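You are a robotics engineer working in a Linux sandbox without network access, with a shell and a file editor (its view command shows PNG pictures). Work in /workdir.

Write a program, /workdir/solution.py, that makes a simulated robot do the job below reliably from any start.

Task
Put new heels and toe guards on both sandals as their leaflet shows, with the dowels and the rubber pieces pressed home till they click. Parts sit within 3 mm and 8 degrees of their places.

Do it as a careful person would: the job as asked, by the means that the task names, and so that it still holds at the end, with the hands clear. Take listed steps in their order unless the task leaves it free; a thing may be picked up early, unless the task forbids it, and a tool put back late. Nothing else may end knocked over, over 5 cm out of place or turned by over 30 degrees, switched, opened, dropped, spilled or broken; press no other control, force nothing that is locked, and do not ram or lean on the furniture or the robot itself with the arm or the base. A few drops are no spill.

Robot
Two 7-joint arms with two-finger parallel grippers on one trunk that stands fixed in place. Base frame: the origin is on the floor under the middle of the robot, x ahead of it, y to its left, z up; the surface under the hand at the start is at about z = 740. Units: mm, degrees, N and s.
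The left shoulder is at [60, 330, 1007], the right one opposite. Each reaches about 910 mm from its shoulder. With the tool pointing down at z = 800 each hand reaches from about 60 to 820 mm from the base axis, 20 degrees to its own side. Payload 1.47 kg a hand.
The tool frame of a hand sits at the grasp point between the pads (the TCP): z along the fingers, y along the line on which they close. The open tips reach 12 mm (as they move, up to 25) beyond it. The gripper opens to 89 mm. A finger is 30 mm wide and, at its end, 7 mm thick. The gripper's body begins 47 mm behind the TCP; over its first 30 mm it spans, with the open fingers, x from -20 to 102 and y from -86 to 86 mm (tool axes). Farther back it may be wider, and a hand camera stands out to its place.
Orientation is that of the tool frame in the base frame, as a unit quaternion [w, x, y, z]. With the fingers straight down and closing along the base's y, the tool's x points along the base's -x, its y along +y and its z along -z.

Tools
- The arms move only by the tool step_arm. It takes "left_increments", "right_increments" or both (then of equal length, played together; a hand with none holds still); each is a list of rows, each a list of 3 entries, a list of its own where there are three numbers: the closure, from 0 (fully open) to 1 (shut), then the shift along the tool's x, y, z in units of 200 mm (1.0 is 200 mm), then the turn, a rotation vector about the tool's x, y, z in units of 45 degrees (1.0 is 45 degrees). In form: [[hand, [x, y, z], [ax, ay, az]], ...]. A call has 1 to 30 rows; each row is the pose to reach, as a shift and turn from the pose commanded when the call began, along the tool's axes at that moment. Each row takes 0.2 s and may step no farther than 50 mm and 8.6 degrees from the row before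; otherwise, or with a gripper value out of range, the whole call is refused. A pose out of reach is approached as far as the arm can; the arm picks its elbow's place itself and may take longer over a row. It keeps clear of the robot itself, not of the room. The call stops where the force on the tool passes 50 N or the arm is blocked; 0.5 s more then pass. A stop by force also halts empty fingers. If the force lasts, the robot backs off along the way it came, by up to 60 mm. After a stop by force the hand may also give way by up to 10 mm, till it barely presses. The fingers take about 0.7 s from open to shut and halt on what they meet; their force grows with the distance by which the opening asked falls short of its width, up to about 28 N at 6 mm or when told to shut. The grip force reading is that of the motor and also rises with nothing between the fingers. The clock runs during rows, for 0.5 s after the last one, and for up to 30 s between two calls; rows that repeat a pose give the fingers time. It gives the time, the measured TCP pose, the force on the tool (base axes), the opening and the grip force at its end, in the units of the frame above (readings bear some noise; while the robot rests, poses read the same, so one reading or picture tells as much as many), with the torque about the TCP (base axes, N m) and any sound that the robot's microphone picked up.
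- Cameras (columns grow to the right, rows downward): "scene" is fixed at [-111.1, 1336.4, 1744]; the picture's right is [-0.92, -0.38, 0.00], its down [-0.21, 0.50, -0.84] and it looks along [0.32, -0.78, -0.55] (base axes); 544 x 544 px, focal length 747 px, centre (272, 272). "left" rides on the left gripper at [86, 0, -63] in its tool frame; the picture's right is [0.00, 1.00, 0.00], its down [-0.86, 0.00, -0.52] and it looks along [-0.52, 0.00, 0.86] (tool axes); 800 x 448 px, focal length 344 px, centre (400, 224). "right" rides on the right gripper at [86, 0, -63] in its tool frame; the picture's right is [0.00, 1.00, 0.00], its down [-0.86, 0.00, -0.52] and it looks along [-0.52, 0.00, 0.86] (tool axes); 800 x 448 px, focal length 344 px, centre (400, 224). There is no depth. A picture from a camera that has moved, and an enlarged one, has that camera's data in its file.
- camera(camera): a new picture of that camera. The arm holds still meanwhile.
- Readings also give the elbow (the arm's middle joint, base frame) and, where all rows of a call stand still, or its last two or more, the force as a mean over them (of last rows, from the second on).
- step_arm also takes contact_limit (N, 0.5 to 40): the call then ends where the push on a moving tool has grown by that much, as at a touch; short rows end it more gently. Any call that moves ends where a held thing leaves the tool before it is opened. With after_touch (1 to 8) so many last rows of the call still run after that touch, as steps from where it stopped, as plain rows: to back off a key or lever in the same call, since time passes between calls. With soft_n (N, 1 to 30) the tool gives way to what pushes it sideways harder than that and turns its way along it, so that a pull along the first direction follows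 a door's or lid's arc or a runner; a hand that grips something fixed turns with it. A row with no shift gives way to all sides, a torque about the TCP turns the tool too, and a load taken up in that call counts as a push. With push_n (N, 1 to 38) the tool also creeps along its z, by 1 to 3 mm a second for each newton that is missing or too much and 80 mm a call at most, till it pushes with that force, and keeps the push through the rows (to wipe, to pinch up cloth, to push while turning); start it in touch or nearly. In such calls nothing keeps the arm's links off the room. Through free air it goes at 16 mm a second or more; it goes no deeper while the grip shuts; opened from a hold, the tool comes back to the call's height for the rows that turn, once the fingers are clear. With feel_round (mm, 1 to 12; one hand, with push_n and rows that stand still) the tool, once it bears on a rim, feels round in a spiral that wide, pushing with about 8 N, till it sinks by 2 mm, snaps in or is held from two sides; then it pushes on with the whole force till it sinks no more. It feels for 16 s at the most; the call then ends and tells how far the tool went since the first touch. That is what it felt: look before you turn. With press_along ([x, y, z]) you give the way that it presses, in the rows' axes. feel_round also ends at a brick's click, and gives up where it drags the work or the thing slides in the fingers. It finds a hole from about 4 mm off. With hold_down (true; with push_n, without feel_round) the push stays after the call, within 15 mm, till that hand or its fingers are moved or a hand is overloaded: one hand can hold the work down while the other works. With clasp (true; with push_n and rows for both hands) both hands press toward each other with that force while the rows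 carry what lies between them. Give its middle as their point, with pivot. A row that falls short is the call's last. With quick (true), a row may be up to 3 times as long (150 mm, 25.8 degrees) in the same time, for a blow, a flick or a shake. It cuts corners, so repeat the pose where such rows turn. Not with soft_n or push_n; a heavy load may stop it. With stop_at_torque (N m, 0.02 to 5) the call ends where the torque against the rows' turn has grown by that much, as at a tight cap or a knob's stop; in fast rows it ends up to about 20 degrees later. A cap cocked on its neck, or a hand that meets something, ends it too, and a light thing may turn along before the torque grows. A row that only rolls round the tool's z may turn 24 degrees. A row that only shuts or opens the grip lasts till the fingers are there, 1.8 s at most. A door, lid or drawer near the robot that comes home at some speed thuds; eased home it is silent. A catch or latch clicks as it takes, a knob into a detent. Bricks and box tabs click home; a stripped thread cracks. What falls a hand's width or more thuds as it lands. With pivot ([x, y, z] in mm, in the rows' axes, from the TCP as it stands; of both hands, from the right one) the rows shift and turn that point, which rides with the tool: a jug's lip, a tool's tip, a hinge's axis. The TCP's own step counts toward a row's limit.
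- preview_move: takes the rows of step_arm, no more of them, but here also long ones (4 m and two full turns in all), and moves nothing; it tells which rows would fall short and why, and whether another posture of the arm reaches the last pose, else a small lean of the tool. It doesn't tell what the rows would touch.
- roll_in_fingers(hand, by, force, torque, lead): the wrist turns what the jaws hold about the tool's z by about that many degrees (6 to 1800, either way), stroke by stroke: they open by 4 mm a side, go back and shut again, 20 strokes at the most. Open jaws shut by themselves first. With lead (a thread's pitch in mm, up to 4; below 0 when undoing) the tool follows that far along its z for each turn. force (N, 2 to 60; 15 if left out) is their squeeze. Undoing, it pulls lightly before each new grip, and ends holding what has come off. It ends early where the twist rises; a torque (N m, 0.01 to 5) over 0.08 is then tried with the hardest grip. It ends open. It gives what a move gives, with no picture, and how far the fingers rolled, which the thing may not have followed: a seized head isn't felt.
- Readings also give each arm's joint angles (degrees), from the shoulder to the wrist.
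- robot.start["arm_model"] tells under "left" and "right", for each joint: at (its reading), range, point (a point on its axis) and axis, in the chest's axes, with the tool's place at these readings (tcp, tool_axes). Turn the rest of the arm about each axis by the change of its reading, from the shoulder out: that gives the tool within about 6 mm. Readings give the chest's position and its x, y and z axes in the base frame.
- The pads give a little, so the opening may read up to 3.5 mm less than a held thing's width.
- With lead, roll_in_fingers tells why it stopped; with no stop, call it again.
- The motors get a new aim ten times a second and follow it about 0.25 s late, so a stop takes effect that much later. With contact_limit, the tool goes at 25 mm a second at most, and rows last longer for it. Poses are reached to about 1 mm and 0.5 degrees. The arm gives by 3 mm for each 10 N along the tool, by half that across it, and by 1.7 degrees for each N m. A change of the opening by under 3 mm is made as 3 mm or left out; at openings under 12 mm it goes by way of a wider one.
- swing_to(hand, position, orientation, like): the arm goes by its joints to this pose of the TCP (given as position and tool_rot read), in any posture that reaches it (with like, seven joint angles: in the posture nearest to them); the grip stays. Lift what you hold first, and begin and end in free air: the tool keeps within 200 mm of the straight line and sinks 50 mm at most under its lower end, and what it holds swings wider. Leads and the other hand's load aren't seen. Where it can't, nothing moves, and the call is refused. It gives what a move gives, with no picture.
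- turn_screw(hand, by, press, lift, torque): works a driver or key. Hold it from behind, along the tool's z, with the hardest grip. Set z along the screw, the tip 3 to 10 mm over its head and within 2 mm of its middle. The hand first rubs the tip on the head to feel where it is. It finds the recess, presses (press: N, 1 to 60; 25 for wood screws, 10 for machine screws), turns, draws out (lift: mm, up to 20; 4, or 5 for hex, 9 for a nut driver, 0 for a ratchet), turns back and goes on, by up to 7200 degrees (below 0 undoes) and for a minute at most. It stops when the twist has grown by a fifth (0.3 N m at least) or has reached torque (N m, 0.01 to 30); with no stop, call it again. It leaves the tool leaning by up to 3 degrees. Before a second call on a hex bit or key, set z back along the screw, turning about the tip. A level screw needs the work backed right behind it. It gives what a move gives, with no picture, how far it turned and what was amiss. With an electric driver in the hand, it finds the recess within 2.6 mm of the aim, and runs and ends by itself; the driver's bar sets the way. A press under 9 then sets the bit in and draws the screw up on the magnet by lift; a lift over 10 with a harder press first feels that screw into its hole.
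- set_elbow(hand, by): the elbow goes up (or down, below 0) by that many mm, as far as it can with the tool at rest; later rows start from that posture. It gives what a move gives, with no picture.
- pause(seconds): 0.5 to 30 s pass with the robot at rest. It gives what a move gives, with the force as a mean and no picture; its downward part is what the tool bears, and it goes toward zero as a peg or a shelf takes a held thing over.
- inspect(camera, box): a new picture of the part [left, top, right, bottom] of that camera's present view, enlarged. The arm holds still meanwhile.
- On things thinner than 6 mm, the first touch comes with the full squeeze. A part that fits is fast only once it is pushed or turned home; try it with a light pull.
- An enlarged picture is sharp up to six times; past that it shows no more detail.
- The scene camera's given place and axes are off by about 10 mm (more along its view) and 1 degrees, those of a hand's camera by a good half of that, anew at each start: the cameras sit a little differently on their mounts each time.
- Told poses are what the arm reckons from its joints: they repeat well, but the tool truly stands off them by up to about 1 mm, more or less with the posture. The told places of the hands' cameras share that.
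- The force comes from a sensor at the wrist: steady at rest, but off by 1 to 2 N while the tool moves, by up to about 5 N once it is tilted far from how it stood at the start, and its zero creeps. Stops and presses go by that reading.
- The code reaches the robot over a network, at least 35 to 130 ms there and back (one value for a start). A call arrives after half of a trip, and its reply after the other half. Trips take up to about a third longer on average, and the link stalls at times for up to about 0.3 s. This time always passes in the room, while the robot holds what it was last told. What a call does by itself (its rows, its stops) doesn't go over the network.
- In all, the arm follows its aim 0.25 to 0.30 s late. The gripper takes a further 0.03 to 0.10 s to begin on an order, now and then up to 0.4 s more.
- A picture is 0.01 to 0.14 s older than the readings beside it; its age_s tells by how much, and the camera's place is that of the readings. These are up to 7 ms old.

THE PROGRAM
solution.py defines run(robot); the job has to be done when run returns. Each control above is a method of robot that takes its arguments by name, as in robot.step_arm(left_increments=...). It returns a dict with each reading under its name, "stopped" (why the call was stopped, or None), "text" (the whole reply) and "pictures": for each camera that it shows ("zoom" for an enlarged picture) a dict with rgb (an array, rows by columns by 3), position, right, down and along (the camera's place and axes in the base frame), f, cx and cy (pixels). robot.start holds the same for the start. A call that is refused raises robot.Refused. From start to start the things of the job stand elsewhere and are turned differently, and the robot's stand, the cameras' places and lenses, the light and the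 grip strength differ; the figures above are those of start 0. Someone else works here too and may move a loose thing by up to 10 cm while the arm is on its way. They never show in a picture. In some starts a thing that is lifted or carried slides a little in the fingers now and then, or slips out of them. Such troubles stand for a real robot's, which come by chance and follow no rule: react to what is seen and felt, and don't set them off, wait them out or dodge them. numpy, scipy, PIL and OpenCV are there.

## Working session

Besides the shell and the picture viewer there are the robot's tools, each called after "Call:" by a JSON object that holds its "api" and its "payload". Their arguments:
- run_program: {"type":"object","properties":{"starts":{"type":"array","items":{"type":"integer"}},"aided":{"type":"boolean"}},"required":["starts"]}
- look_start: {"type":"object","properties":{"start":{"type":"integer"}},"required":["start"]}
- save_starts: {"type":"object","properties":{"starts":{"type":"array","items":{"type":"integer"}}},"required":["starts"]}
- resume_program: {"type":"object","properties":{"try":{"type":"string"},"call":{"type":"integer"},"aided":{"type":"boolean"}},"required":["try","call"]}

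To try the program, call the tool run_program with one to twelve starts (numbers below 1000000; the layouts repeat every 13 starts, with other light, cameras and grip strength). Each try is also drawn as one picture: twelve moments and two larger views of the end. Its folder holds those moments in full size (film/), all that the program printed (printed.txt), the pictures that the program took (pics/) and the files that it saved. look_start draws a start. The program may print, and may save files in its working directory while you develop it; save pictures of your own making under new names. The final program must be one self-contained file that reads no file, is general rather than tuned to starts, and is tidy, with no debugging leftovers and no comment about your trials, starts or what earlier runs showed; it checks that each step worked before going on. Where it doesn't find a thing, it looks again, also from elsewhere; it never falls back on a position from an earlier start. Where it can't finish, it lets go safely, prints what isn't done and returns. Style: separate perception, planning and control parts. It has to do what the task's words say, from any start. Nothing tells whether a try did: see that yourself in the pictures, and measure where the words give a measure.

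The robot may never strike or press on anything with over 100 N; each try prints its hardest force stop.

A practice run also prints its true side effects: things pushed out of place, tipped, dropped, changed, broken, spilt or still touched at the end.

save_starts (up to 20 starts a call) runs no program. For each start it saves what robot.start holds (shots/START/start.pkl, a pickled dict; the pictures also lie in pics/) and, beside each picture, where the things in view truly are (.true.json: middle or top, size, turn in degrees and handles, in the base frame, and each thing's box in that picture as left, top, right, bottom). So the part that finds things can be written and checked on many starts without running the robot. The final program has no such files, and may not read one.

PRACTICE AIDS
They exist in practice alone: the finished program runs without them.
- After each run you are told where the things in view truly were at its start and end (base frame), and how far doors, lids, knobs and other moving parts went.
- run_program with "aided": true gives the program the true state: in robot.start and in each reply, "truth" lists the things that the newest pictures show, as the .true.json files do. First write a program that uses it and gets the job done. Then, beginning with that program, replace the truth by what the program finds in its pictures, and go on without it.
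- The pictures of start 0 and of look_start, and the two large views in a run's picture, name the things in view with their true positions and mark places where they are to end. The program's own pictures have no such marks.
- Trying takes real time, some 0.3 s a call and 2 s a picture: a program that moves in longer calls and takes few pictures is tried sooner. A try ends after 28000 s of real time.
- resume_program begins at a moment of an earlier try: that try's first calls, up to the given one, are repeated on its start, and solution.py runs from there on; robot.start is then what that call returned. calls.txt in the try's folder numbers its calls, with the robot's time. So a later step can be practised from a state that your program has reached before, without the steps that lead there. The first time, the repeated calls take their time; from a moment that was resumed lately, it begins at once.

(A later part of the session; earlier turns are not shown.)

```bash
cd /workdir && cat src/c_planning.py
```

```text
# =============================================================================
# Planning
# =============================================================================

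TRAVEL_HEIGHT = 200.0
CARRYING_HEIGHT = 150.0
SWING_HEIGHT = 280.0
MEETING = (400.0, 0.0, 255.0)  # where, and how high over the table, one hand gives a part to the other
STANDBY_Y = 230.0
PARTING = 60.0
STEEPEST = 37.0  # how far a hand may lean when it takes or leaves a part
ROUGH = 6.0  # a plan that costs more is only good for laying a part elsewhere

Grasp = namedtuple("Grasp", "held width cost")
Plan = namedtuple("Plan", "arm held width opening target cost")
Handover = namedtuple("Handover", "giving taking plan")


def tool_pose(position, yaw, pitch=0.0):
    """Fingers down; at yaw 0 the camera is on the robot's side. Pitch leans the hand toward its camera."""
    return shift(*position) @ turn(z=yaw) @ DOWN @ turn(y=-pitch)


def looking_down(position, yaw):
    """The tool's pose with its camera at the position, looking straight down."""
    return tool_pose(position, yaw, -CAMERA_TILT) @ shift(*-place_of(MOUNT))


def yaw_and_lean(tool):
    """The tool's orientation as a turn about the vertical and then a lean, which turns along with it."""
    lean = swing([0, 0, -1], tool[:3, 2])
    yaw = yaw_of(inverse(turn(*lean)) @ tool @ DOWN)
    return yaw, carry(turn(z=-yaw), lean)


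def heading(tool):
    return yaw_and_lean(tool)[0]


def lean_of(tool):
    return 180.0 - tilt_of(tool)


def poses_agree(a, b, distance, angle):
    difference = inverse(a) @ b
    return np.linalg.norm(place_of(difference)) < distance and np.linalg.norm(rotation_vector(difference)) < angle


def raised_to(pose, z):
    return placed_at(pose, (*pose[:2, 3], max(z, pose[2, 3])))


class Reach:
    """Which poses of the tool an arm can take, from the lengths of its links."""

    def __init__(self, model, chest):
        points, tool_z = np.array(model["point"], float), np.array(model["tool_axes"], float)[2]
        hand = model["tcp"] - points[4]
        self.shoulder = points[0] + chest
        self.length = np.linalg.norm(points[3] - points[1]) + np.linalg.norm(points[4] - points[3])
        self.hand_length = np.dot(hand, tool_z)
        self.wrist_offset = np.linalg.norm(np.cross(hand, tool_z))

    def bearing(self, tool):
        x, y = tool[:2, 3] - self.shoulder[:2]
        return np.degrees(np.arctan2(y, x))

    def roll(self, tool):
        """How far the wrist is rolled, from 0 to 360; it cannot pass through 0."""
        return (heading(tool) - self.bearing(tool)) % 360.0

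    def slack(self, tool):
        """By how many mm the arm could still stretch."""
        x, y, z = carry(inverse(tool), self.shoulder)
        return self.length - np.hypot(np.hypot(x, y) - self.wrist_offset, z + self.hand_length)

    def drawn_in(self, tool, by):
        """The pose so much nearer to the shoulder, at the same height."""
        return shift(*-by * turn(z=self.bearing(tool))[:3, 0]) @ tool

    def crossing(self, tool):
        """A cost for reaching far over to the other arm's side."""
        return 0.02 * max(-np.sign(self.shoulder[1]) * tool[1, 3] - 100.0, 0.0)

    def strain(self, *tools):
        """A cost for poses near the arm's limits; infinite beyond them."""
        slack = min(self.slack(tool) for tool in tools)
        roll = min(180.0 - abs(self.roll(tool) - 180.0) for tool in tools)
        return np.inf if slack < 6.0 or roll < 18.0 else 0.08 * max(30.0 - slack, 0.0) + 0.05 * max(35.0 - roll, 0.0)


class Bench:
    """What is known of the things on the table."""

    def __init__(self, stand):
        self.stand = stand
        self.leaflet = None
        self.tape = None
        self.loose = []
        self.fitted = []
        self.snags = []  # poses of the tool at which taking a part has failed

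    @property
    def table_z(self):
        return self.stand[2, 3] - SEAT_HEIGHT

    @property
    def travel_z(self):
        return self.table_z + TRAVEL_HEIGHT

    def site(self, kind, y):
        return self.stand @ shift(kind.site[0], y, kind.site[1])

    def spare(self, kind):
        return [part for part in self.loose if part.kind is kind]

    def unfitted(self, kind):
        """How many things of this kind there must be that are not yet on the sandals."""
        return kind.number - sum(part.kind is kind for part in self.fitted)

    def is_ready(self, part):
        """Tells whether the part stands or lies the way it is to be put on."""
        return tilt_of(part.pose) < 2.0 and (part.kind is DOWEL or abs(part.pose[2, 3] - self.table_z) < 2.5)

    def settled(self, kind, pose):
        """The part at the pose as it truly rests: level if it nearly is, and in touch with what is under it."""
        if kind is DOWEL:
            pose = turned_over(kind, pose) if tilt_of(pose) > 90.0 else pose
            pose = shift(*place_of(pose)) @ turn(z=np.degrees(np.arctan2(pose[1, 2], pose[0, 2]))) @ turn(y=tilt_of(pose))
        if not 3.0 < tilt_of(pose) < 177.0:
            pose = leaned(pose, carry(pose, kind.shape.middle), pose[:3, 2] * (0, 0, 1))
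        points = carry(pose, skin(kind.shape.corners, 4.0))
        rests = [Solid(carry(self.stand, PLATE))] + [part.solid for part in self.loose]
        rises = np.hstack([self.table_z - points[:, 2]] + [solid.top_at(points) - points[:, 2] for solid in rests])
        rise = rises[rises < 4.5].max(initial=-np.inf)
        return Part(kind, shift(z=rise) @ pose if rise > -4.5 else pose)

    def without(self, *parts):
        bench = copy(self)
        bench.loose = [part for part in self.loose if part not in parts]
        return bench

    def solids(self, but=None):
        bodies = STAND_SOLIDS + ([] if self.leaflet is None else [carry(inverse(self.stand) @ self.leaflet, LEAFLET_SOLID)])
        return ([Solid(carry(self.stand, body)) for body in bodies]
                + [part.solid for part in self.loose + self.fitted if part is not but])

    def table_points(self, spacing):
        return carry(self.stand, [(x, y, -SEAT_HEIGHT) for x in np.arange(-200, 321, spacing) for y in np.arange(-280, 401, spacing)])

    def tiles(self):
        """Where the middle of a fallen part may be, give or take 20 mm: on the table or on top of a thing."""
        points = self.table_points(40.0)
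        tops = np.max([solid.top_at(points) for solid in self.solids()], axis=0)
        high = (tops > self.table_z + 30.0) & (tops < self.table_z + 130.0)
        return np.vstack([points, np.c_[points[high, :2], tops[high]]]) + (0.0, 0.0, 14.0)

    def clearance(self, tool, opening, solids):
        """How near the hand comes to anything; it comes straight down, so nothing is nearer on its way."""
        points = carry(tool, hand_points(round(opening)))
        return -1.0 if points[:, 2].min() < self.table_z else min(solid.distance(points) for solid in solids)

    def trespass(self, tool, opening):
        """A cost for reaching low over the tape, where someone else's things stand."""
        if self.tape is None:
            return 0.0
        _, y, z = carry(inverse(self.stand) @ tool, hand_points(round(opening))).T
        depth = np.minimum(y - self.tape - 20.0, 15.0 - z).max()
        return np.inf if depth > 40.0 else 0.12 * max(depth, 0.0)


def finger_pose(point, yaw, pitch, width):
    """The tool's pose with the fingers' lower edge over the point and their lowest corner at its height."""
    aside = min(abs(pitch), 20.0) / 2
    rise = (FINGER_HALF_WIDTH - aside) * np.sin(np.radians(abs(pitch)))
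    return shift(z=rise) @ tool_pose(point, yaw, pitch) @ shift(-aside * np.sign(pitch), 0, -finger_reach(width))


def pinches(kind):
    """Where two fingers hold a flat part without turning it: (the middle between them, yaw, width, cost)."""
    outline = kind.shape.corners[:, :2]
    size = np.ptp(outline, axis=0)
    for yaw in (90, 270):
        yield (kind.shape.middle[0], 0.0), yaw, size[0], 0.0
    for yaw in () if kind is GUARD else (0, 180):
        yield (3.0, 0.0), yaw, size[1], 1.5
    for yaw in range(0, 360, 5):
        closing = turn(z=yaw)[:2, 1]
        first, second = outline[(outline @ closing).argmin()], outline[(outline @ closing).argmax()]
        skew = angle_between(np.r_[second - first, 0], np.r_[closing, 0])
        if skew < 13.0 and (kind is GUARD or 20 < yaw % 90 < 70) and abs(closing[1]) > 0.3:
            yield (first + second) / 2, yaw, np.dot(second - first, closing), ROUGH + 0.15 * skew


def grasps_of(kind):
    """The ways to take a part from its upper side, the best first; each has the part's pose in the tool's axes."""
    grasps = []
    if kind is DOWEL:
        for yaw, aside in product(range(0, 360, 15), (-4.0, 4.0)):
            tool = finger_pose((0, 0, kind.grip), yaw, 0.0, 10.0) @ shift(-aside)
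            grasps.append(Grasp(inverse(tool), 10.0, 0.5 * (aside > 0)))
    else:
        stances = [(pitch, 0.0) for pitch in range(-35, 36, 5)] + [(0, -7.0), (0, 7.0)]
        for (middle, yaw, width, cost), (pitch, aside) in product(pinches(kind), stances):
            tool = finger_pose((*middle, kind.grip), yaw, pitch, width) @ shift(aside)
            grasps.append(Grasp(inverse(tool), width, cost + 0.1 * abs(pitch) + 0.15 * abs(aside)))
    return sorted(grasps, key=lambda grasp: grasp.cost)


def clamps(kind):
    """Every way for two fingers to hold a part: (a pose between them with its y from one to the other, width, cost)."""
    if kind is DOWEL:
        return [(shift(z=DOWEL_LENGTH / 2 + along) @ turn(z=yaw), 10.0, 0.1 * (15 - abs(along)))
                for along, yaw in product((-15, 15, -8, 8, 0), range(0, 360, 15))]
    by_rim = [(shift(*middle, kind.height / 2) @ turn(z=yaw), width, min(cost, 3.0)) for middle, yaw, width, cost in pinches(kind)]
    return by_rim + [(shift(*kind.shape.middle) @ turn(x=side), kind.height, 0.0) for side in (90, -90)]


def grasps_from_above(part):
    """The ways to take a part however it lies, the best first."""
    surface = carry(part.pose, skin(part.kind.shape.corners, 2.0))
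    floor = surface[:, 2].min() + (0.7 if part.kind is DOWEL else 1.5)
    grasps = []
    for clamp, width, cost in clamps(part.kind):
        (x, y, z), middle = (part.pose @ clamp)[:3, 1], place_of(part.pose @ clamp)
        slant = np.degrees(np.arcsin(np.clip(z, -1.0, 1.0)))
        across = (surface - middle) @ (x, y, z)
        contacts = [surface[side * across > (side * across).max() - 0.04 * width] for side in (1, -1)]
        tips = np.vstack([box(*bounds) for play in (0, 9) for bounds in finger_boxes(width + play)])
        for pitch, aside in product(range(-35, 36, 7), (0.0, -7.0, 7.0)) if abs(slant) < STEEPEST else ():
            tool = (shift(*middle) @ turn(z=np.degrees(np.arctan2(-x, y))) @ turn(x=slant) @ DOWN @ turn(y=-pitch)
                    @ shift(aside, 0, -finger_reach(width)))
            touched = [carry(inverse(tool), points) for points in contacts]
            bite = finger_reach(width) - max(points[np.abs(points[:, 0]) < 13.0, 2].min(initial=np.inf) for points in touched)
            deepest = min(7.0, (carry(tool, tips)[:, 2].min() - floor) / -tool[2, 2])
            for depth in np.arange(deepest, max(4.3 - bite, deepest - 20.0), -2.0):
                awkward = 0.1 * abs(pitch) + 0.08 * abs(slant) + 0.15 * abs(aside)
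                shallow = 0.4 * max(6.5 - bite - depth, 0.0) + 0.15 * (7.0 - depth)
                grasps.append(Grasp(inverse(tool @ shift(z=depth)) @ part.pose, width, cost + awkward + shallow))
    return sorted(grasps, key=lambda grasp: grasp.cost)


def way_in(tool):
    """The direction, as near to upward as can be, from which the fingers come without brushing the part."""
    up = np.array([0.0, 0.0, 1.0]) - tool[2, 1] * tool[:3, 1]
    return up / np.linalg.norm(up)


def crowding(clearance):
    return np.inf if clearance < 2.5 else 0.3 * max(9.0 - clearance, 0.0)


def pick_options(bench, arms, part, grasp, solids):
    """A plan, still without a target, for each arm that can take the part with this grasp."""
    tool = part.pose @ inverse(grasp.held)
    strains = [arm.reach.strain(tool, raised_to(tool, bench.travel_z))
               + 0.02 * max(arm.sign * (bench.stand[1, 3] - part.middle[1]) - 90.0, 0.0) for arm in arms]
    if min(strains) == np.inf or bench.clearance(tool, grasp.width, solids) < 0.6:
        return []
    options = [(np.inf, None)]
    for play in (16, 9):
        opening = min(grasp.width + play, FULL_OPENING)
        if bench.clearance(tool, opening, solids) >= 0.6:
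            room = min(bench.clearance(shift(*height * way_in(tool)) @ tool, opening, solids) for height in (3.0, 30.0))
            options.append((crowding(room) + bench.trespass(tool, opening) + 0.2 * (16 - play), opening))
    cost, opening = min(options, key=lambda option: option[0])
    cost += 3.0 * sum(poses_agree(tool, snag, 12.0, 25.0) for snag in bench.snags)
    return [Plan(arm, grasp.held, grasp.width, opening, None, grasp.cost + cost + strain)
            for arm, strain in zip(arms, strains) if cost + strain < np.inf]


def placing_cost(bench, plan, target, solids):
    tool = target @ inverse(plan.held)
    strain = plan.arm.reach.strain(tool, raised_to(tool, bench.travel_z))
    if strain == np.inf or bench.clearance(shift(z=6.0) @ tool, plan.width + 8, solids) < 2.5:
        return np.inf
    return strain


def plan_placing(bench, plan, kind, site, solids):
    """The plan with the pose at the site as its target; a dowel may be turned about its axis for it."""
    targets = [site]
    if kind is DOWEL:
        facing = heading(site @ inverse(plan.held)) - yaw_of(site)
        targets = [site @ turn(z=yaw - facing) for yaw in (90, 270)]
    return min((plan._replace(target=target, cost=plan.cost + placing_cost(bench, plan, target, solids)) for target in targets),
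               key=lambda option: option.cost)


def plan_transfer(bench, arms, part, site, limit=ROUGH):
    """The best plan to bring the part to the site in one grasp; None if there is none that costs under the limit."""
    solids = bench.solids(but=part)
    best = None
    for grasp in grasps_of(part.kind):
        for plan in pick_options(bench, arms, part, grasp, solids) if grasp.cost < limit else ():
            plan = plan_placing(bench, plan, part.kind, site, solids) if plan.cost < limit else plan
            if plan.cost < limit:
                best, limit = plan, plan.cost - 0.01
    return best


def upright_hold(kind, held):
    """The part's pose in the tool's axes if the hand can set it down right side up like that; else None."""
    for pose in (held, turned_over(kind, held))[:2 if kind is DOWEL else 1]:
        if lean_of(inverse(pose)) < STEEPEST:
            return pose
    return None


def plan_rescue(bench, arms, part):
    """The best plan to pick up a part that lies badly, so that it can be set right; None if there is none."""
    solids = bench.solids(but=part)
    best, limit = None, np.inf
    for grasp in grasps_from_above(part):
        detour = 3.0 * (upright_hold(part.kind, grasp.held) is None)
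        for plan in pick_options(bench, arms, part, grasp, solids) if grasp.cost + detour < limit else ():
            if plan.cost + detour < limit and (not detour or plan_handover(arms, plan, part.kind)):
                best, limit = plan, plan.cost + detour - 0.3
    return best


def plan_laying(bench, arms, plan, kind, site):
    """The pose on a free spot beside the stand in which to leave the part that the plan holds.

    It goes right side up, and where it can be taken well, if that can be done; or else as it hangs.
    """
    solids = bench.solids()
    held = upright_hold(kind, plan.held)
    lie = placed_at(DOWN @ plan.held, (0, 0, 0)) if held is None else inverse(held) @ plan.held
    lie = shift(z=-carry(lie, kind.shape.corners)[:, 2].min()) @ lie
    surface = carry(lie, skin(kind.shape.corners, 8.0))
    spots = [bench.stand @ shift(x, side * y, -SEAT_HEIGHT) @ turn(z=yaw)
             for x in range(-130, 171, 25) for y in (185, 205, 165) for side in (1, -1) for yaw in (0, 180, 90, 270)]
    spots.sort(key=lambda spot: gap(spot, plan.arm.aim) + 0.3 * abs(plan.arm.reach.roll(spot @ lie @ inverse(plan.held)) - 180.0))
    for wanted in (15.0, 6.0):
        for spot in spots:
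            if (min(solid.distance(carry(spot, surface)) for solid in solids) > wanted
                    and placing_cost(bench, plan, spot @ lie, solids) < 1.0
                    and (held is None or wanted < 10.0 or plan_transfer(bench, arms, Part(kind, spot), site, ROUGH - 1.0))):
                return spot @ lie
    raise Trouble("there is no free spot for the %s" % kind.name)


def standby_pose(arm, tool):
    """Where a hand waits, fingers down, before and after it leans over to meet the other."""
    return tool_pose((tool[0, 3], STANDBY_Y * arm.sign, tool[2, 3] + 20.0), heading(tool))


def meeting_cost(arm, tool):
    standby = standby_pose(arm, tool)
    roll = abs(arm.reach.roll(standby) - 180.0 - 65.0 * arm.sign * (lean_of(tool) / 90.0) ** 2)
    if lean_of(tool) > 100.0 or roll > 150.0 or arm.reach.slack(tool) < 20.0:
        return np.inf
    return arm.reach.strain(standby) + 0.03 * lean_of(tool) + 0.02 * max(roll - 80.0, 0.0)


def swept_hand(width, opening):
    """Points on the hand as it holds something, and as it comes or goes with its fingers open."""
    return np.vstack([hand_points(round(width))] + [hand_points(round(opening)) - (0, 0, back) for back in (0, 12, 30, PARTING)])


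def plan_handover(arms, plan, kind):
    """How the other hand takes over, by its upper side, the part that the plan holds; None if it cannot."""
    giver, taker = sorted(arms, key=lambda arm: arm is not plan.arm)
    giving_hand = KDTree(swept_hand(plan.width, plan.width + 14))
    meeting = shift(*MEETING) @ shift(z=TABLE_Z)
    best, limit = None, np.inf
    for grasp, held in product(grasps_of(kind), (plan.held, turned_over(kind, plan.held))[:2 if kind is DOWEL else 1]):
        taking, opening = held @ inverse(grasp.held), min(grasp.width + 18, FULL_OPENING)
        if grasp.cost + 1.5 > limit or tilt_of(taking) < 60.0:
            continue
        room = giving_hand.query(carry(taking, swept_hand(grasp.width, opening)), distance_upper_bound=12.0)[0].min()
        facing = turn(*swing(taking[:3, 2] - (0, 0, 1), (0, giver.sign, 0))) @ shift(*-carry(held, kind.shape.middle))
        for giving in [meeting @ turn(y=angle) @ facing for angle in range(0, 360, 15)] if room > 5.0 else ():
            cost = grasp.cost + crowding(room - 2.0) + 0.3 * (meeting_cost(giver, giving) + meeting_cost(taker, giving @ taking))
            if cost < limit:
                best, limit = Handover(giving, giving @ taking, Plan(taker, grasp.held, grasp.width, opening, None, cost)), cost
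    return best


def look_pose(bench, plan, part):
    """A pose over the grasp that is well clear of everything and from which the part shows."""
    solids = bench.solids(but=part)
    tool = part.pose @ inverse(plan.held)
    rim = carry(part.pose, part.kind.shape.corners)
    rim = rim[rim[:, 2] > part.middle[2]]
    for back, height in product((0, 40, 80), range(70, 180, 15)):
        pose = shift(z=height) @ tool @ shift(-back)
        eye = place_of(pose @ plan.arm.mount)
        if (np.mean(np.any([solid.hides(eye, rim) for solid in solids], axis=0)) < 0.2
                and plan.arm.reach.strain(pose) < np.inf
                and min(bench.clearance(placed_at(tool, place), plan.opening, solids)
                        for place in (place_of(pose), (*tool[:2, 3], pose[2, 3]))) > 12.0):
            return pose
    return raised_to(tool, bench.travel_z)


def plan_press(bench, arms, point, opening):
    """The arm and pose with which the finger tips best press down on the point; parted tips stand side by side."""
    solids = bench.solids()
    yaws = (90, 270) if opening else (0, 90, 180, 270)
    options = []
    for arm, yaw, pitch in product(arms, yaws, (0, 10, -10, 20, -20, 30, -30)):
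        tool = tool_pose(point, yaw, pitch) @ shift(-FINGER_HALF_WIDTH * np.sign(pitch), 0, -finger_reach(opening))
        turning = abs(arm.reach.roll(tool) - arm.reach.roll(arm.aim))
        cost = arm.reach.strain(tool, raised_to(tool, bench.travel_z)) + 0.1 * abs(pitch) + 0.002 * turning
        options.append((cost + 0.5 * arms.index(arm), arm, tool))
    for cost, arm, tool in sorted(options, key=lambda option: option[0]):
        if cost < np.inf and bench.clearance(shift(z=6.0) @ tool, opening, solids) > 2.5:
            return arm, tool
    raise Trouble("no hand can press there")


def plan_view(bench, arms, point):
    """The arm and pose with which a camera best looks straight down from the point; None if none can."""
    solids = bench.solids()
    options = []
    for arm, yaw in product(arms, (0, 90, 180, 270)):
        tool = looking_down(point, yaw)
        turning = abs(arm.reach.roll(tool) - arm.reach.roll(arm.aim))
        cost = arm.reach.strain(tool) + arm.reach.crossing(tool) + 0.002 * turning + 0.5 * arms.index(arm)
        if cost < np.inf and bench.clearance(tool, FULL_OPENING, solids) >= 20.0:
            options.append((cost, arm, tool))
    return min(options, key=lambda option: option[0])[1:] if options else None


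def plan_close_looks(bench, arms, point, offset_yaw):
    """An arm and two poses from which it sees what lies at the point, closely and from two sides; None if none does."""
    solids = bench.solids()
    rim = point + at_height(circle(18.0, count=12), 8.0)
    pairs = []
    for arm in arms:
        options = []
        for yaw, aside in product(np.arange(0, 360, 30) + offset_yaw, (0.0, 50.0)):
            tool = tool_pose(point, yaw, -5.0) @ shift(-aside)
            tool = raised_to(shift(z=120.0) @ tool, bench.table_z + 165.0)
            eye = place_of(tool @ arm.mount)
            cost = arm.reach.strain(tool) + arm.reach.crossing(tool) + 0.01 * aside
            if cost < np.inf and bench.clearance(tool, FULL_OPENING, solids) > 12.0:
                options.append((cost + 8.0 * np.any([solid.hides(eye, rim) for solid in solids], axis=0).mean(), eye, tool))
        for (cost, eye, tool), (other_cost, other_eye, other) in product(options, repeat=2):
            narrow = max(35.0 - angle_between(eye - point, other_eye - point), 0.0)
            turning = abs(arm.reach.roll(tool) - arm.reach.roll(arm.aim)) + abs(arm.reach.roll(other) - arm.reach.roll(tool))
            pairs.append((cost + other_cost + 0.3 * narrow + 0.002 * turning + arms.index(arm), arm, (tool, other)))
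    return min(pairs, key=lambda pair: pair[0])[1:] if pairs else None


def plan_rack_look(bench, arms, rack):
    """The arm and pose from which the dowels in their block show side by side."""
    solids = bench.solids()
    options = []
    for arm, side, askew in product(arms, (90, -90), (0, 20, -20)):
        yaw = yaw_of(rack.pose) + side + askew
        tool = tool_pose(rack.middle + (0, 0, 130), yaw, 10.0)
        cost = arm.reach.strain(tool) + 0.01 * abs(wrap(yaw)) + 0.02 * abs(askew) + 0.5 * arms.index(arm)
        if cost < np.inf and bench.clearance(tool, FULL_OPENING, solids) > 10.0:
            options.append((cost, arm, tool))
    if not options:
        raise Trouble("no camera gets to the dowels' block")
    return min(options, key=lambda option: option[0])[1:]
```

```bash
cd /workdir && cat src/d_control.py src/e_scout.py
```

```text
# =============================================================================
# Control
# =============================================================================

class Arm:
    """One arm with its gripper and camera. It keeps track of the pose last commanded, its aim."""

    SIDEWAYS_GIVE = 0.3  # mm for each N

    def __init__(self, robot, side, readings):
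        self.robot, self.side, self.readings = robot, side, readings
        self.sign = 1 if side == "left" else -1
        self.reach = Reach(robot.start["arm_model"][side], robot.start["chest position"])
        self.aim = self.pose
        self.closure = 1.0 - min(self.opening / FULL_OPENING, 1.0)
        self.held_width = None
        self.load = None  # the part in the fingers, with its pose in the tool's axes
        self.sounds = []
        self.mount = MOUNT
        self.stand = None
        self.idle_force = self.force

    @property
    def pose(self):
        w, x, y, z = self.readings[self.side + "_tool_rot"]
        pose = shift(*self.readings[self.side + "_position"])
        pose[:3, :3] = Rotation.from_quat([x, y, z, w]).as_matrix()
        return pose

    @property
    def force(self):
        return np.array(self.readings[self.side + "_wrist_force"], float)

    @property
    def push(self):
        return (self.force - self.idle_force)[2]

    @property
    def opening(self):
        return float(self.readings[self.side + "_grip_width"])

    @property
    def joints(self):
        return self.readings[self.side + "_joint angles"]

    def _path(self, start, goal, step):
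        """Poses on the straight way to the goal; the wrist rolls the way round that keeps it within its range."""
        (yaw0, lean0), (yaw1, lean1) = yaw_and_lean(start), yaw_and_lean(goal)
        present = 180.0 + self.sign * self.joints[6]
        rolled = present + wrap(self.reach.roll(self.aim) - present) if start is self.aim else self.reach.roll(start)
        sweep = wrap(self.reach.bearing(goal) - self.reach.bearing(start))
        roll = wrap(yaw1 - yaw0)
        if abs(roll) > 20.0 or not -20.0 < rolled + roll - sweep < 380.0:
            roll = self.reach.roll(goal) - rolled + sweep
        way = place_of(goal) - place_of(start)
        count = int(max(np.linalg.norm(way) / step, np.hypot(roll, np.linalg.norm(lean1 - lean0)) / 7.0)) + 1
        return [shift(*(place_of(start) + t * way)) @ turn(z=yaw0 + t * roll) @ turn(*(lean0 + t * (lean1 - lean0))) @ DOWN
                for t in np.arange(1, count + 1) / count]

    def _order(self, control, **arguments):
        """Calls on the robot and takes in its reply. Tells whether the call ran to its end."""
        try:
            reply = control(**arguments)
        except self.robot.Refused as refusal:
            self.aim = self.pose
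            raise OutOfReach(refusal) from None
        self.readings.update(reply)
        self.sounds += [line for line in reply["text"].splitlines() if line.startswith("heard")]
        if self.held_width and (self.opening < 0.5 * self.held_width or "left the tool" in (reply["stopped"] or "")):
            self.ask_opening(self.held_width + 8.0)
            self.aim = self.pose
            raise Slipped(place_of(self.pose))
        return not reply["stopped"]

    def _play(self, poses, **options):
        """One call of step_arm. Tells whether it ran to its end."""
        start, back = self.aim, inverse(self.aim)
        rows = [[self.closure, (place_of(back @ pose) / 200).tolist(), (rotation_vector(back @ pose) / 45).tolist()]
                for pose in poses]
        self.aim = poses[-1]
        if self._order(self.robot.step_arm, **{self.side + "_increments": rows}, **options):
            return True
        way = place_of(poses[-1]) - place_of(start)
        done = np.dot(place_of(self.pose) - place_of(start), way) / max(np.dot(way, way), 1e-6)
        on_line = placed_at(start, place_of(start) + done * way)
        self.aim = on_line if poses_agree(on_line, self.pose, 1.5, 1.0) else self.pose
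        return False

    def raise_elbow(self):
        """Brings the elbow back up where it has wandered off to the side on the arm's ways."""
        across = turn(z=self.reach.bearing(self.aim))[:3, 1]
        for _ in range(3):
            if abs(np.dot(self.readings[self.side + "_elbow"] - self.reach.shoulder, across)) > 75.0:
                self._order(self.robot.set_elbow, hand=self.side, by=300)
                note("ELBOW", self.joints, _six(inverse(self.aim) @ self.pose))

    def swing(self, goal, joints=None):
        """Goes by its joints to a pose high in free air; without joints to go by, in its plainest posture."""
        if joints is None:
            joints = [-self.sign * self.reach.bearing(goal), 0, 0, 110, 0, 75, self.sign * (self.reach.roll(goal) - 180)]
        x, y, z, w = Rotation.from_matrix(goal[:3, :3]).as_quat().tolist()
        self._order(self.robot.swing_to, hand=self.side, position=place_of(goal).tolist(), orientation=[w, x, y, z],
                    like=[float(angle) for angle in joints])
        note("SWING", _six(inverse(goal) @ self.pose), self.joints)
        self.aim = goal if poses_agree(goal, self.pose, 2.0, 1.5) else self.pose
        self.idle_force = self.force

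    def move(self, *goals, step=40.0, rest=0, touch=None):
        """Goes straight from goal to goal and rests for so many rows. Tells whether it got to the last.

        With touch it goes only till the push has grown by so many N.
        """
        path = [pose for start, goal in zip((self.aim,) + goals, goals) for pose in self._path(start, goal, step)]
        calls = [path[k:k + 22] for k in range(0, len(path), 22)]
        calls[-1] += [path[-1]] * rest
        options = {} if touch is None else {"contact_limit": touch}
        return all(self._play(poses, **options) for poses in calls)

    def go(self, *goals, step=40.0, rest=4):
        """Goes through free air and makes sure that it has got there."""
        for _ in range(3):
            if not self.move(*goals, step=step, rest=rest) or np.linalg.norm(self.force - self.idle_force) > 6.0:
                raise Trouble("the %s hand met something on its way" % self.side)
            if not poses_agree(self.pose, goals[-1], 1.5, 1.0):
                self._play([self.aim] * 3)
            if poses_agree(self.pose, goals[-1], 2.0, 1.5):
                self.idle_force = self.force
                return
            note("SHORT", _six(inverse(goals[-1]) @ self.pose), self.joints)
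            self.aim, goals = self.pose, goals[-1:]
        raise OutOfReach("the %s hand does not get to %s" % (self.side, np.round(place_of(goals[-1]))))

    def travel(self, goal, z, rest=4):
        """Goes up to the height z, across and down to the goal; it repeats the corners so as not to cut them."""
        over, onto = raised_to(self.aim, z), raised_to(goal, z)
        slacks = [self.reach.slack(pose) for pose in [over] + self._path(over, onto, 40.0)]
        too_far = min(slacks) < min(slacks[0], slacks[-1], 25.0) - 3.0
        detour = [self.reach.drawn_in(pose, 40.0 - min(slacks)) for pose in (over, onto) if too_far]
        try:
            self.go(over, over, *detour, onto, onto, goal, rest=rest)
        except OutOfReach:
            self.aim = self.pose
            self.move(raised_to(self.aim, z), self.aloft(self.aim))
            self.swing(self.aloft(goal))
            self.go(onto, onto, goal, rest=rest)
        self.raise_elbow()

    def aloft(self, tool):
        """A pose like the tool's that is high in free air and well within reach."""
        high = raised_to(tool, TABLE_Z + SWING_HEIGHT)
        return self.reach.drawn_in(high, max(60.0 - self.reach.slack(high), 0.0))

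    def ask_opening(self, opening):
        """The fingers go to this opening with the next move."""
        self.held_width = self.load = None
        self.closure = float(np.clip(1.0 - opening / FULL_OPENING, 0.0, 1.0))

    def set_opening(self, opening):
        self.ask_opening(opening)
        self._play([self.aim])

    def grip(self, width, opening):
        """Shuts the fingers on a thing of about this width, or else opens them again."""
        self.set_opening(0.0)
        found = self.opening
        if not width - 5.0 < found < width + 3.0:
            self.set_opening(opening)
            raise Trouble("the fingers shut to %.1f mm, not to %.1f" % (found, width))
        self.held_width = found

    def let_go(self, play=10.0):
        self.set_opening(self.opening + play)

    def leave_load(self):
        """Lowers what it holds till that rests on something, and lets go."""
        lowest = carry(self.pose @ self.load.pose, self.load.kind.shape.corners)[:, 2].min()
        self.move(shift(z=TABLE_Z - 3.0 - lowest) @ self.pose, step=5.0, touch=3.0)
        self.let_go()
        self.rise(60.0)

    def _lower(self, line, step):
        """One step down the vertical through the pose. Tells whether the arm could follow.

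        The arm strays as it gives under a load; the step undoes that, but yields to a push from the side.
        """
        unforced = shift(*-self.SIDEWAYS_GIVE * (self.force - self.idle_force)[:2]) @ self.pose
        stray = 0.8 * (line[:2, 3] - unforced[:2, 3])
        twist = 0.6 * rotation_vector(line @ inverse(self.pose))
        aim = placed_at(turn(*twist) @ self.aim, place_of(self.aim) + (*stray, -step))
        return self.move(aim) and self.pose[2, 3] - aim[2, 3] < 5.0 + 1.2 * self.push

    def press(self, line, limit, depth, step=2.0):
        """Pushes down the vertical through the pose, till a click, the limit of force or that depth under it."""
        while not self.clicked and self.push < limit and self.height_over(line) > -depth:
            if not self._lower(line, step):
                return
        if self.clicked and self.push < limit:
            self._lower(line, 2.0)

    def height_over(self, pose):
        return self.pose[2, 3] - pose[2, 3]

    def ease(self, line):
        """Takes the load off, on the vertical through the pose."""
        self.move(placed_at(line, (*line[:2, 3], self.pose[2, 3] + 0.3)), step=4.0, rest=1)

    def rise(self, by):
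        """Goes straight up from wherever it is, whatever it has touched."""
        self.move(shift(z=by) @ self.pose, step=12.0)
        self.idle_force = self.force

    @property
    def clicked(self):
        return any("snap" in sound or "click" in sound for sound in self.sounds)

    def look(self):
        picture = self.robot.camera(camera=self.side)["pictures"][self.side]
        return View(picture, place_of(self.pose), self.opening, self.mount)


class Crew:
    """The two arms, which take turns over the stand."""

    def __init__(self, robot):
        readings = dict(robot.start)
        self.left, self.right = [Arm(robot, side, readings) for side in ("left", "right")]
        self.working = None

    @property
    def arms(self):
        """Both arms, the working one first."""
        return [self.right, self.left] if self.working is self.right else [self.left, self.right]

    def park(self, arm):
        rest = tool_pose((450, 500 * arm.sign, 1020), heading(arm.aim))
        if arm.reach.strain(rest) > 0:
            rest = tool_pose(place_of(rest), arm.reach.bearing(rest) + np.clip(arm.reach.roll(arm.aim), 45, 315))
        if not poses_agree(arm.aim, rest, 2.0, 2.0):
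            arm.travel(rest, rest[2, 3], rest=0)

    def use(self, arm):
        """Gives this arm the room over the stand."""
        if arm is not self.working:
            self.park(self.right if arm is self.left else self.left)
            self.working = arm

    def hand_over(self, giver, handover):
        """The other hand takes the part from the giver in the air."""
        plan, taker = handover.plan, handover.plan.arm
        self.working = None
        taker.ask_opening(plan.opening)
        for arm, tool in ((giver, handover.giving), (taker, handover.taking)):
            arm.travel(standby_pose(arm, tool), tool[2, 3], rest=0)
        taker.go(handover.taking @ shift(z=-PARTING), rest=0)
        giver.go(handover.giving @ shift(z=-PARTING), handover.giving, step=25.0)
        if not taker.move(handover.taking, step=5.0, touch=4.0) and not poses_agree(taker.pose, handover.taking, 2.5, 3.0):
            raise Trouble("the hands are in each other's way")
        giver.move(giver.aim)
        taker.grip(plan.width, plan.opening)
        taker.load = Part(giver.load.kind, plan.held)
        giver.let_go(14.0)
        self.straighten(giver)
        self.straighten(taker)

    def straighten(self, arm):
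        """Draws a hand that has met the other one back, and turns its fingers down again."""
        arm.move(arm.aim @ shift(z=-PARTING * (abs(arm.aim[1, 3]) < 60.0)), step=15.0)
        arm.idle_force = arm.force
        arm.go(standby_pose(arm, placed_at(arm.aim, (*MEETING[:2], TABLE_Z + MEETING[2]))), rest=0)
        arm.raise_elbow()

    def disengage(self):
        """Takes the hands out of whatever they were at when a step failed."""
        for arm in sorted(self.arms, key=lambda arm: arm.load is not None):
            if arm.load is None:
                arm.move(arm.aim, rest=2)
            if arm.aim[2, 3] < TABLE_Z + TRAVEL_HEIGHT:
                arm.rise(min(60.0, TABLE_Z + TRAVEL_HEIGHT - arm.aim[2, 3]))
            elif self.working is None and abs(arm.aim[1, 3]) < STANDBY_Y - 5.0:
                self.straighten(arm)

# =============================================================================
# Finding things
# =============================================================================

VANTAGES = list(product((-110.0, 30.0, 160.0), (-180.0, 0.0, 190.0)))


class Scout:
    """Moves the hands' cameras about and keeps the picture of the bench up to date."""

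    def __init__(self, robot, crew):
        self.robot, self.crew = robot, crew
        self.bench = None
        self.close_looks = 0

    def use(self, arm):
        """Gives this arm the room, and goes by the stand as its camera has measured it."""
        self.crew.use(arm)
        if arm.stand is not None:
            self.bench.stand = arm.stand

    def locate_stand(self):
        for arm in self.crew.arms:
            stand = find_stand(View(self.robot.start["pictures"][arm.side], place_of(arm.pose), arm.opening, MOUNT), TABLE_Z)
            if stand is not None:
                return stand
        return self.search_stand()

    def search_stand(self):
        for x, y in product((400, 500, 300), (0, -120, 120)):
            arm = self.crew.left if y > 0 else self.crew.right
            self.crew.use(arm)
            arm.travel(looking_down((x, y, TABLE_Z + 380), 0), TABLE_Z + SWING_HEIGHT)
            stand = find_stand(arm.look(), TABLE_Z)
            if stand is not None:
                return stand
        raise Trouble("the sandals' stand is not to be seen")

    def calibrate(self, arm):
        """Looks at the heel holes from all sides to learn where the camera sits and the stand stands."""
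        self.crew.use(arm)
        for turned in (0, 15, -15):
            sightings = []
            for yaw, pitch, aside in ((0, 15, 0), (0, -15, 40), (90, -10, -50), (180, 10, -30), (180, -25, 40), (270, -10, 50)):
                tool = tool_pose(place_of(self.bench.stand), (yaw + turned * (yaw > 0)) * arm.sign, pitch)
                arm.go(tool @ shift(0, aside * arm.sign, -120))
                view = arm.look()
                sightings.append((view, find_holes(view, self.bench.stand, 35.0)))
            if sum(bool(holes) for _, holes in sightings) >= 5:
                mount, stand, misfit = calibrate(sightings, self.bench.stand)
                note("CAL", arm.side, [len(h) for _, h in sightings], _six(inverse(MOUNT) @ mount), _six(stand), misfit)
                if misfit < 0.4:
                    arm.mount, arm.stand, self.bench.stand = mount, stand, stand
                    return
            self.bench.stand = self.search_stand()
            self.crew.use(arm)
        raise Trouble("the %s camera does not show the heel holes clearly" % arm.side)

    def look_from(self, arm, tool):
        self.use(arm)
        arm.ask_opening(FULL_OPENING)
        arm.travel(tool, self.bench.travel_z)
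        return arm.look()

    def on_stand(self, x, y, height):
        """The point at this height over the table, for a place given on the stand's axes."""
        return carry(self.bench.stand, (x, y, height - SEAT_HEIGHT))

    def take_stock(self, view, kinds, middle, reach):
        """Brings the list of loose things up to date with what the view shows within so many mm, in x and y, of the middle."""
        bench = self.bench
        area = (middle[0] - reach[0], middle[0] + reach[0], middle[1] - reach[1], middle[1] + reach[1])
        for kind in kinds:
            fits = find_loose(view, kind, bench.table_z, area, bench.without(*bench.loose).solids())
            found = [Part(kind, fit.pose) for fit in fits]
            kept = [part for part in bench.spare(kind) if all(gap(part.pose, other.pose) > 25 for other in found)]
            kept.sort(key=lambda part: view.shows(carry(part.pose, kind.shape.corners)).mean())
            bench.loose = bench.without(*bench.spare(kind)).loose + (found + kept)[:bench.unfitted(kind)]
            note("STOCK", kind.name, [(np.round(_six(f.pose)[[0, 1, 5]], 1).tolist(), round(f.support, 2)) for f in fits], len(kept))

    def survey_side(self, arm):
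        view = self.look_from(arm, looking_down(self.on_stand(50, 180 * arm.sign, 300), 270 * arm.sign))
        self.take_stock(view, FLAT_KINDS, self.on_stand(50, 200 * arm.sign, 0), (250, 100))
        return view

    def survey_dowels(self):
        """Finds the dowels' block, and looks which of its holes hold a dowel."""
        bench = self.bench
        bench.loose = bench.without(*bench.spare(RACK), *bench.spare(DOWEL)).loose
        for x, y in [(-110, 0)] + VANTAGES:
            point = self.on_stand(x, y, 280)
            outlook = (self.crew.left, looking_down(point, 0)) if x < 0 and y == 0 else plan_view(bench, self.crew.arms, point)
            if outlook and not bench.spare(RACK):
                self.take_stock(self.look_from(*outlook), [RACK], point, (110, 160))
        for rack in bench.spare(RACK):
            view = self.look_from(*plan_rack_look(bench, self.crew.arms, rack))
            fits = find_dowels(view, rack.pose)
            note("DOWELS", [round(f.support, 2) for f in fits])
            bench.loose += [Part(DOWEL, rack.pose @ shift(x, 0, RACK_FLOOR)) for x, fit in zip(RACK_SLOTS, fits) if fit.support > 0.5]

    def get_bearings(self):
        self.bench = Bench(self.locate_stand())
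        views = []
        for arm in (self.crew.right, self.crew.left):
            self.calibrate(arm)
            views.append(self.survey_side(arm))
        self.bench.leaflet = find_leaflet(views, self.bench.stand)
        self.bench.tape = find_tape(views[1], self.bench.stand)
        note("LEAFLET", _six(self.bench.leaflet), "tape", self.bench.tape)
        self.survey_dowels()

    def look_closely(self, point):
        """Views of the point from two sides, and each time from others; none if no camera gets there."""
        self.close_looks += 1
        arm, tools = plan_close_looks(self.bench, self.crew.arms, point, 11.0 * self.close_looks) or (None, ())
        return [self.look_from(arm, tool) for tool in tools]

    def examine(self, kind, point):
        """Tells from close by whether a part of this kind lies at the point, and if so notes how it lies."""
        bench = self.bench
        solids = bench.solids()
        views = [view.behind(solids) for view in self.look_closely(point)]
        if not views:
            return False
        fit = fit_fallen(views, kind, point, bench.table_points(15.0))
        part = bench.settled(kind, fit.pose)
        inside = min(solid.distance(part.middle[None]) for solid in solids) < 0.0 or part.middle[2] < bench.table_z
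        known = any(np.linalg.norm(part.middle - other.middle) < 9.0 for other in bench.loose + bench.fitted
                    if other.kind is kind)
        note("EXAMINE", kind.name, point, part.middle, "tilt", tilt_of(part.pose), fit.support, inside, known)
        if fit.support < 0.52 or inside or known:
            return False
        bench.loose.append(part)
        return True

    def search(self, kind, start):
        """Looks for a part of this kind that is not where it should be, first round the start, then all over."""
        bench = self.bench
        if kind is DOWEL:
            self.survey_dowels()
        points = sorted((self.on_stand(x, y, 300) for x, y in VANTAGES), key=lambda point: np.linalg.norm((point - start)[:2]))
        known = [part.middle for part in bench.loose + bench.fitted if part.kind is not RACK]
        leads, seen = [], []
        for number, point in enumerate([np.r_[start[:2], points[0][2]]] + points):
            if len(bench.spare(kind)) >= bench.unfitted(kind):
                return
            outlook = plan_view(bench, self.crew.arms, point)
            if outlook:
                view = self.look_from(*outlook)
                if number == 0:
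                    self.take_stock(view, [other for other in FLAT_KINDS + (RACK,) if other is not kind], point, (130, 130))
                for fit in spot_fallen(view.behind(bench.solids()), kind, bench.tiles(), bench.table_points(15.0)):
                    middle = carry(fit.pose, kind.shape.middle)
                    if all(np.linalg.norm(view.project(middle) - view.project(other)) * view.pixel_size(other) > 10.0
                           for other in known):
                        leads.append((fit.support - 0.0005 * np.linalg.norm((middle - start)[:2]), middle))
            for _ in range(2):
                leads = [lead for lead in leads if all(np.linalg.norm((lead[1] - other) * (1, 1, 0.3)) > 14.0 for other in seen)]
                promise, middle = max(leads, key=lambda lead: lead[0], default=(0.0, None))
                note("LEAD", number, promise, middle)
                if promise > max(0.55 - 0.05 * number, 0.3):
                    seen.append(middle)
                    if self.examine(kind, middle):
                        return

    def sight(self, view, part):
        """The part as it lies now; None if it is gone from there."""
        bench, kind = self.bench, part.kind
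        view = view.behind(bench.solids(but=part))
        if bench.is_ready(part) and kind is DOWEL:
            fit = fit_standing_dowel(view, part.pose, RACK.height - RACK_FLOOR, 3.0)
            fit = Fit(placed_at(part.pose, (*carry(fit.pose, (0, 0, 45))[:2], part.pose[2, 3])), fit.support)
        elif bench.is_ready(part):
            fit = fit_either_way(view, kind, placed_at(part.pose, (*part.pose[:2, 3], bench.table_z)))
        else:
            fit = fit_shape(view, kind.shape, part.pose, (1.5, 1.5, 0.2, 0, 0, 2), 2.0, shift(*part.middle))
        note("SIGHT", kind.name, _six(fit.pose), fit.support)
        return Part(kind, fit.pose) if fit.support > (0.6 if bench.is_ready(part) and kind is not DOWEL else 0.5) else None
```

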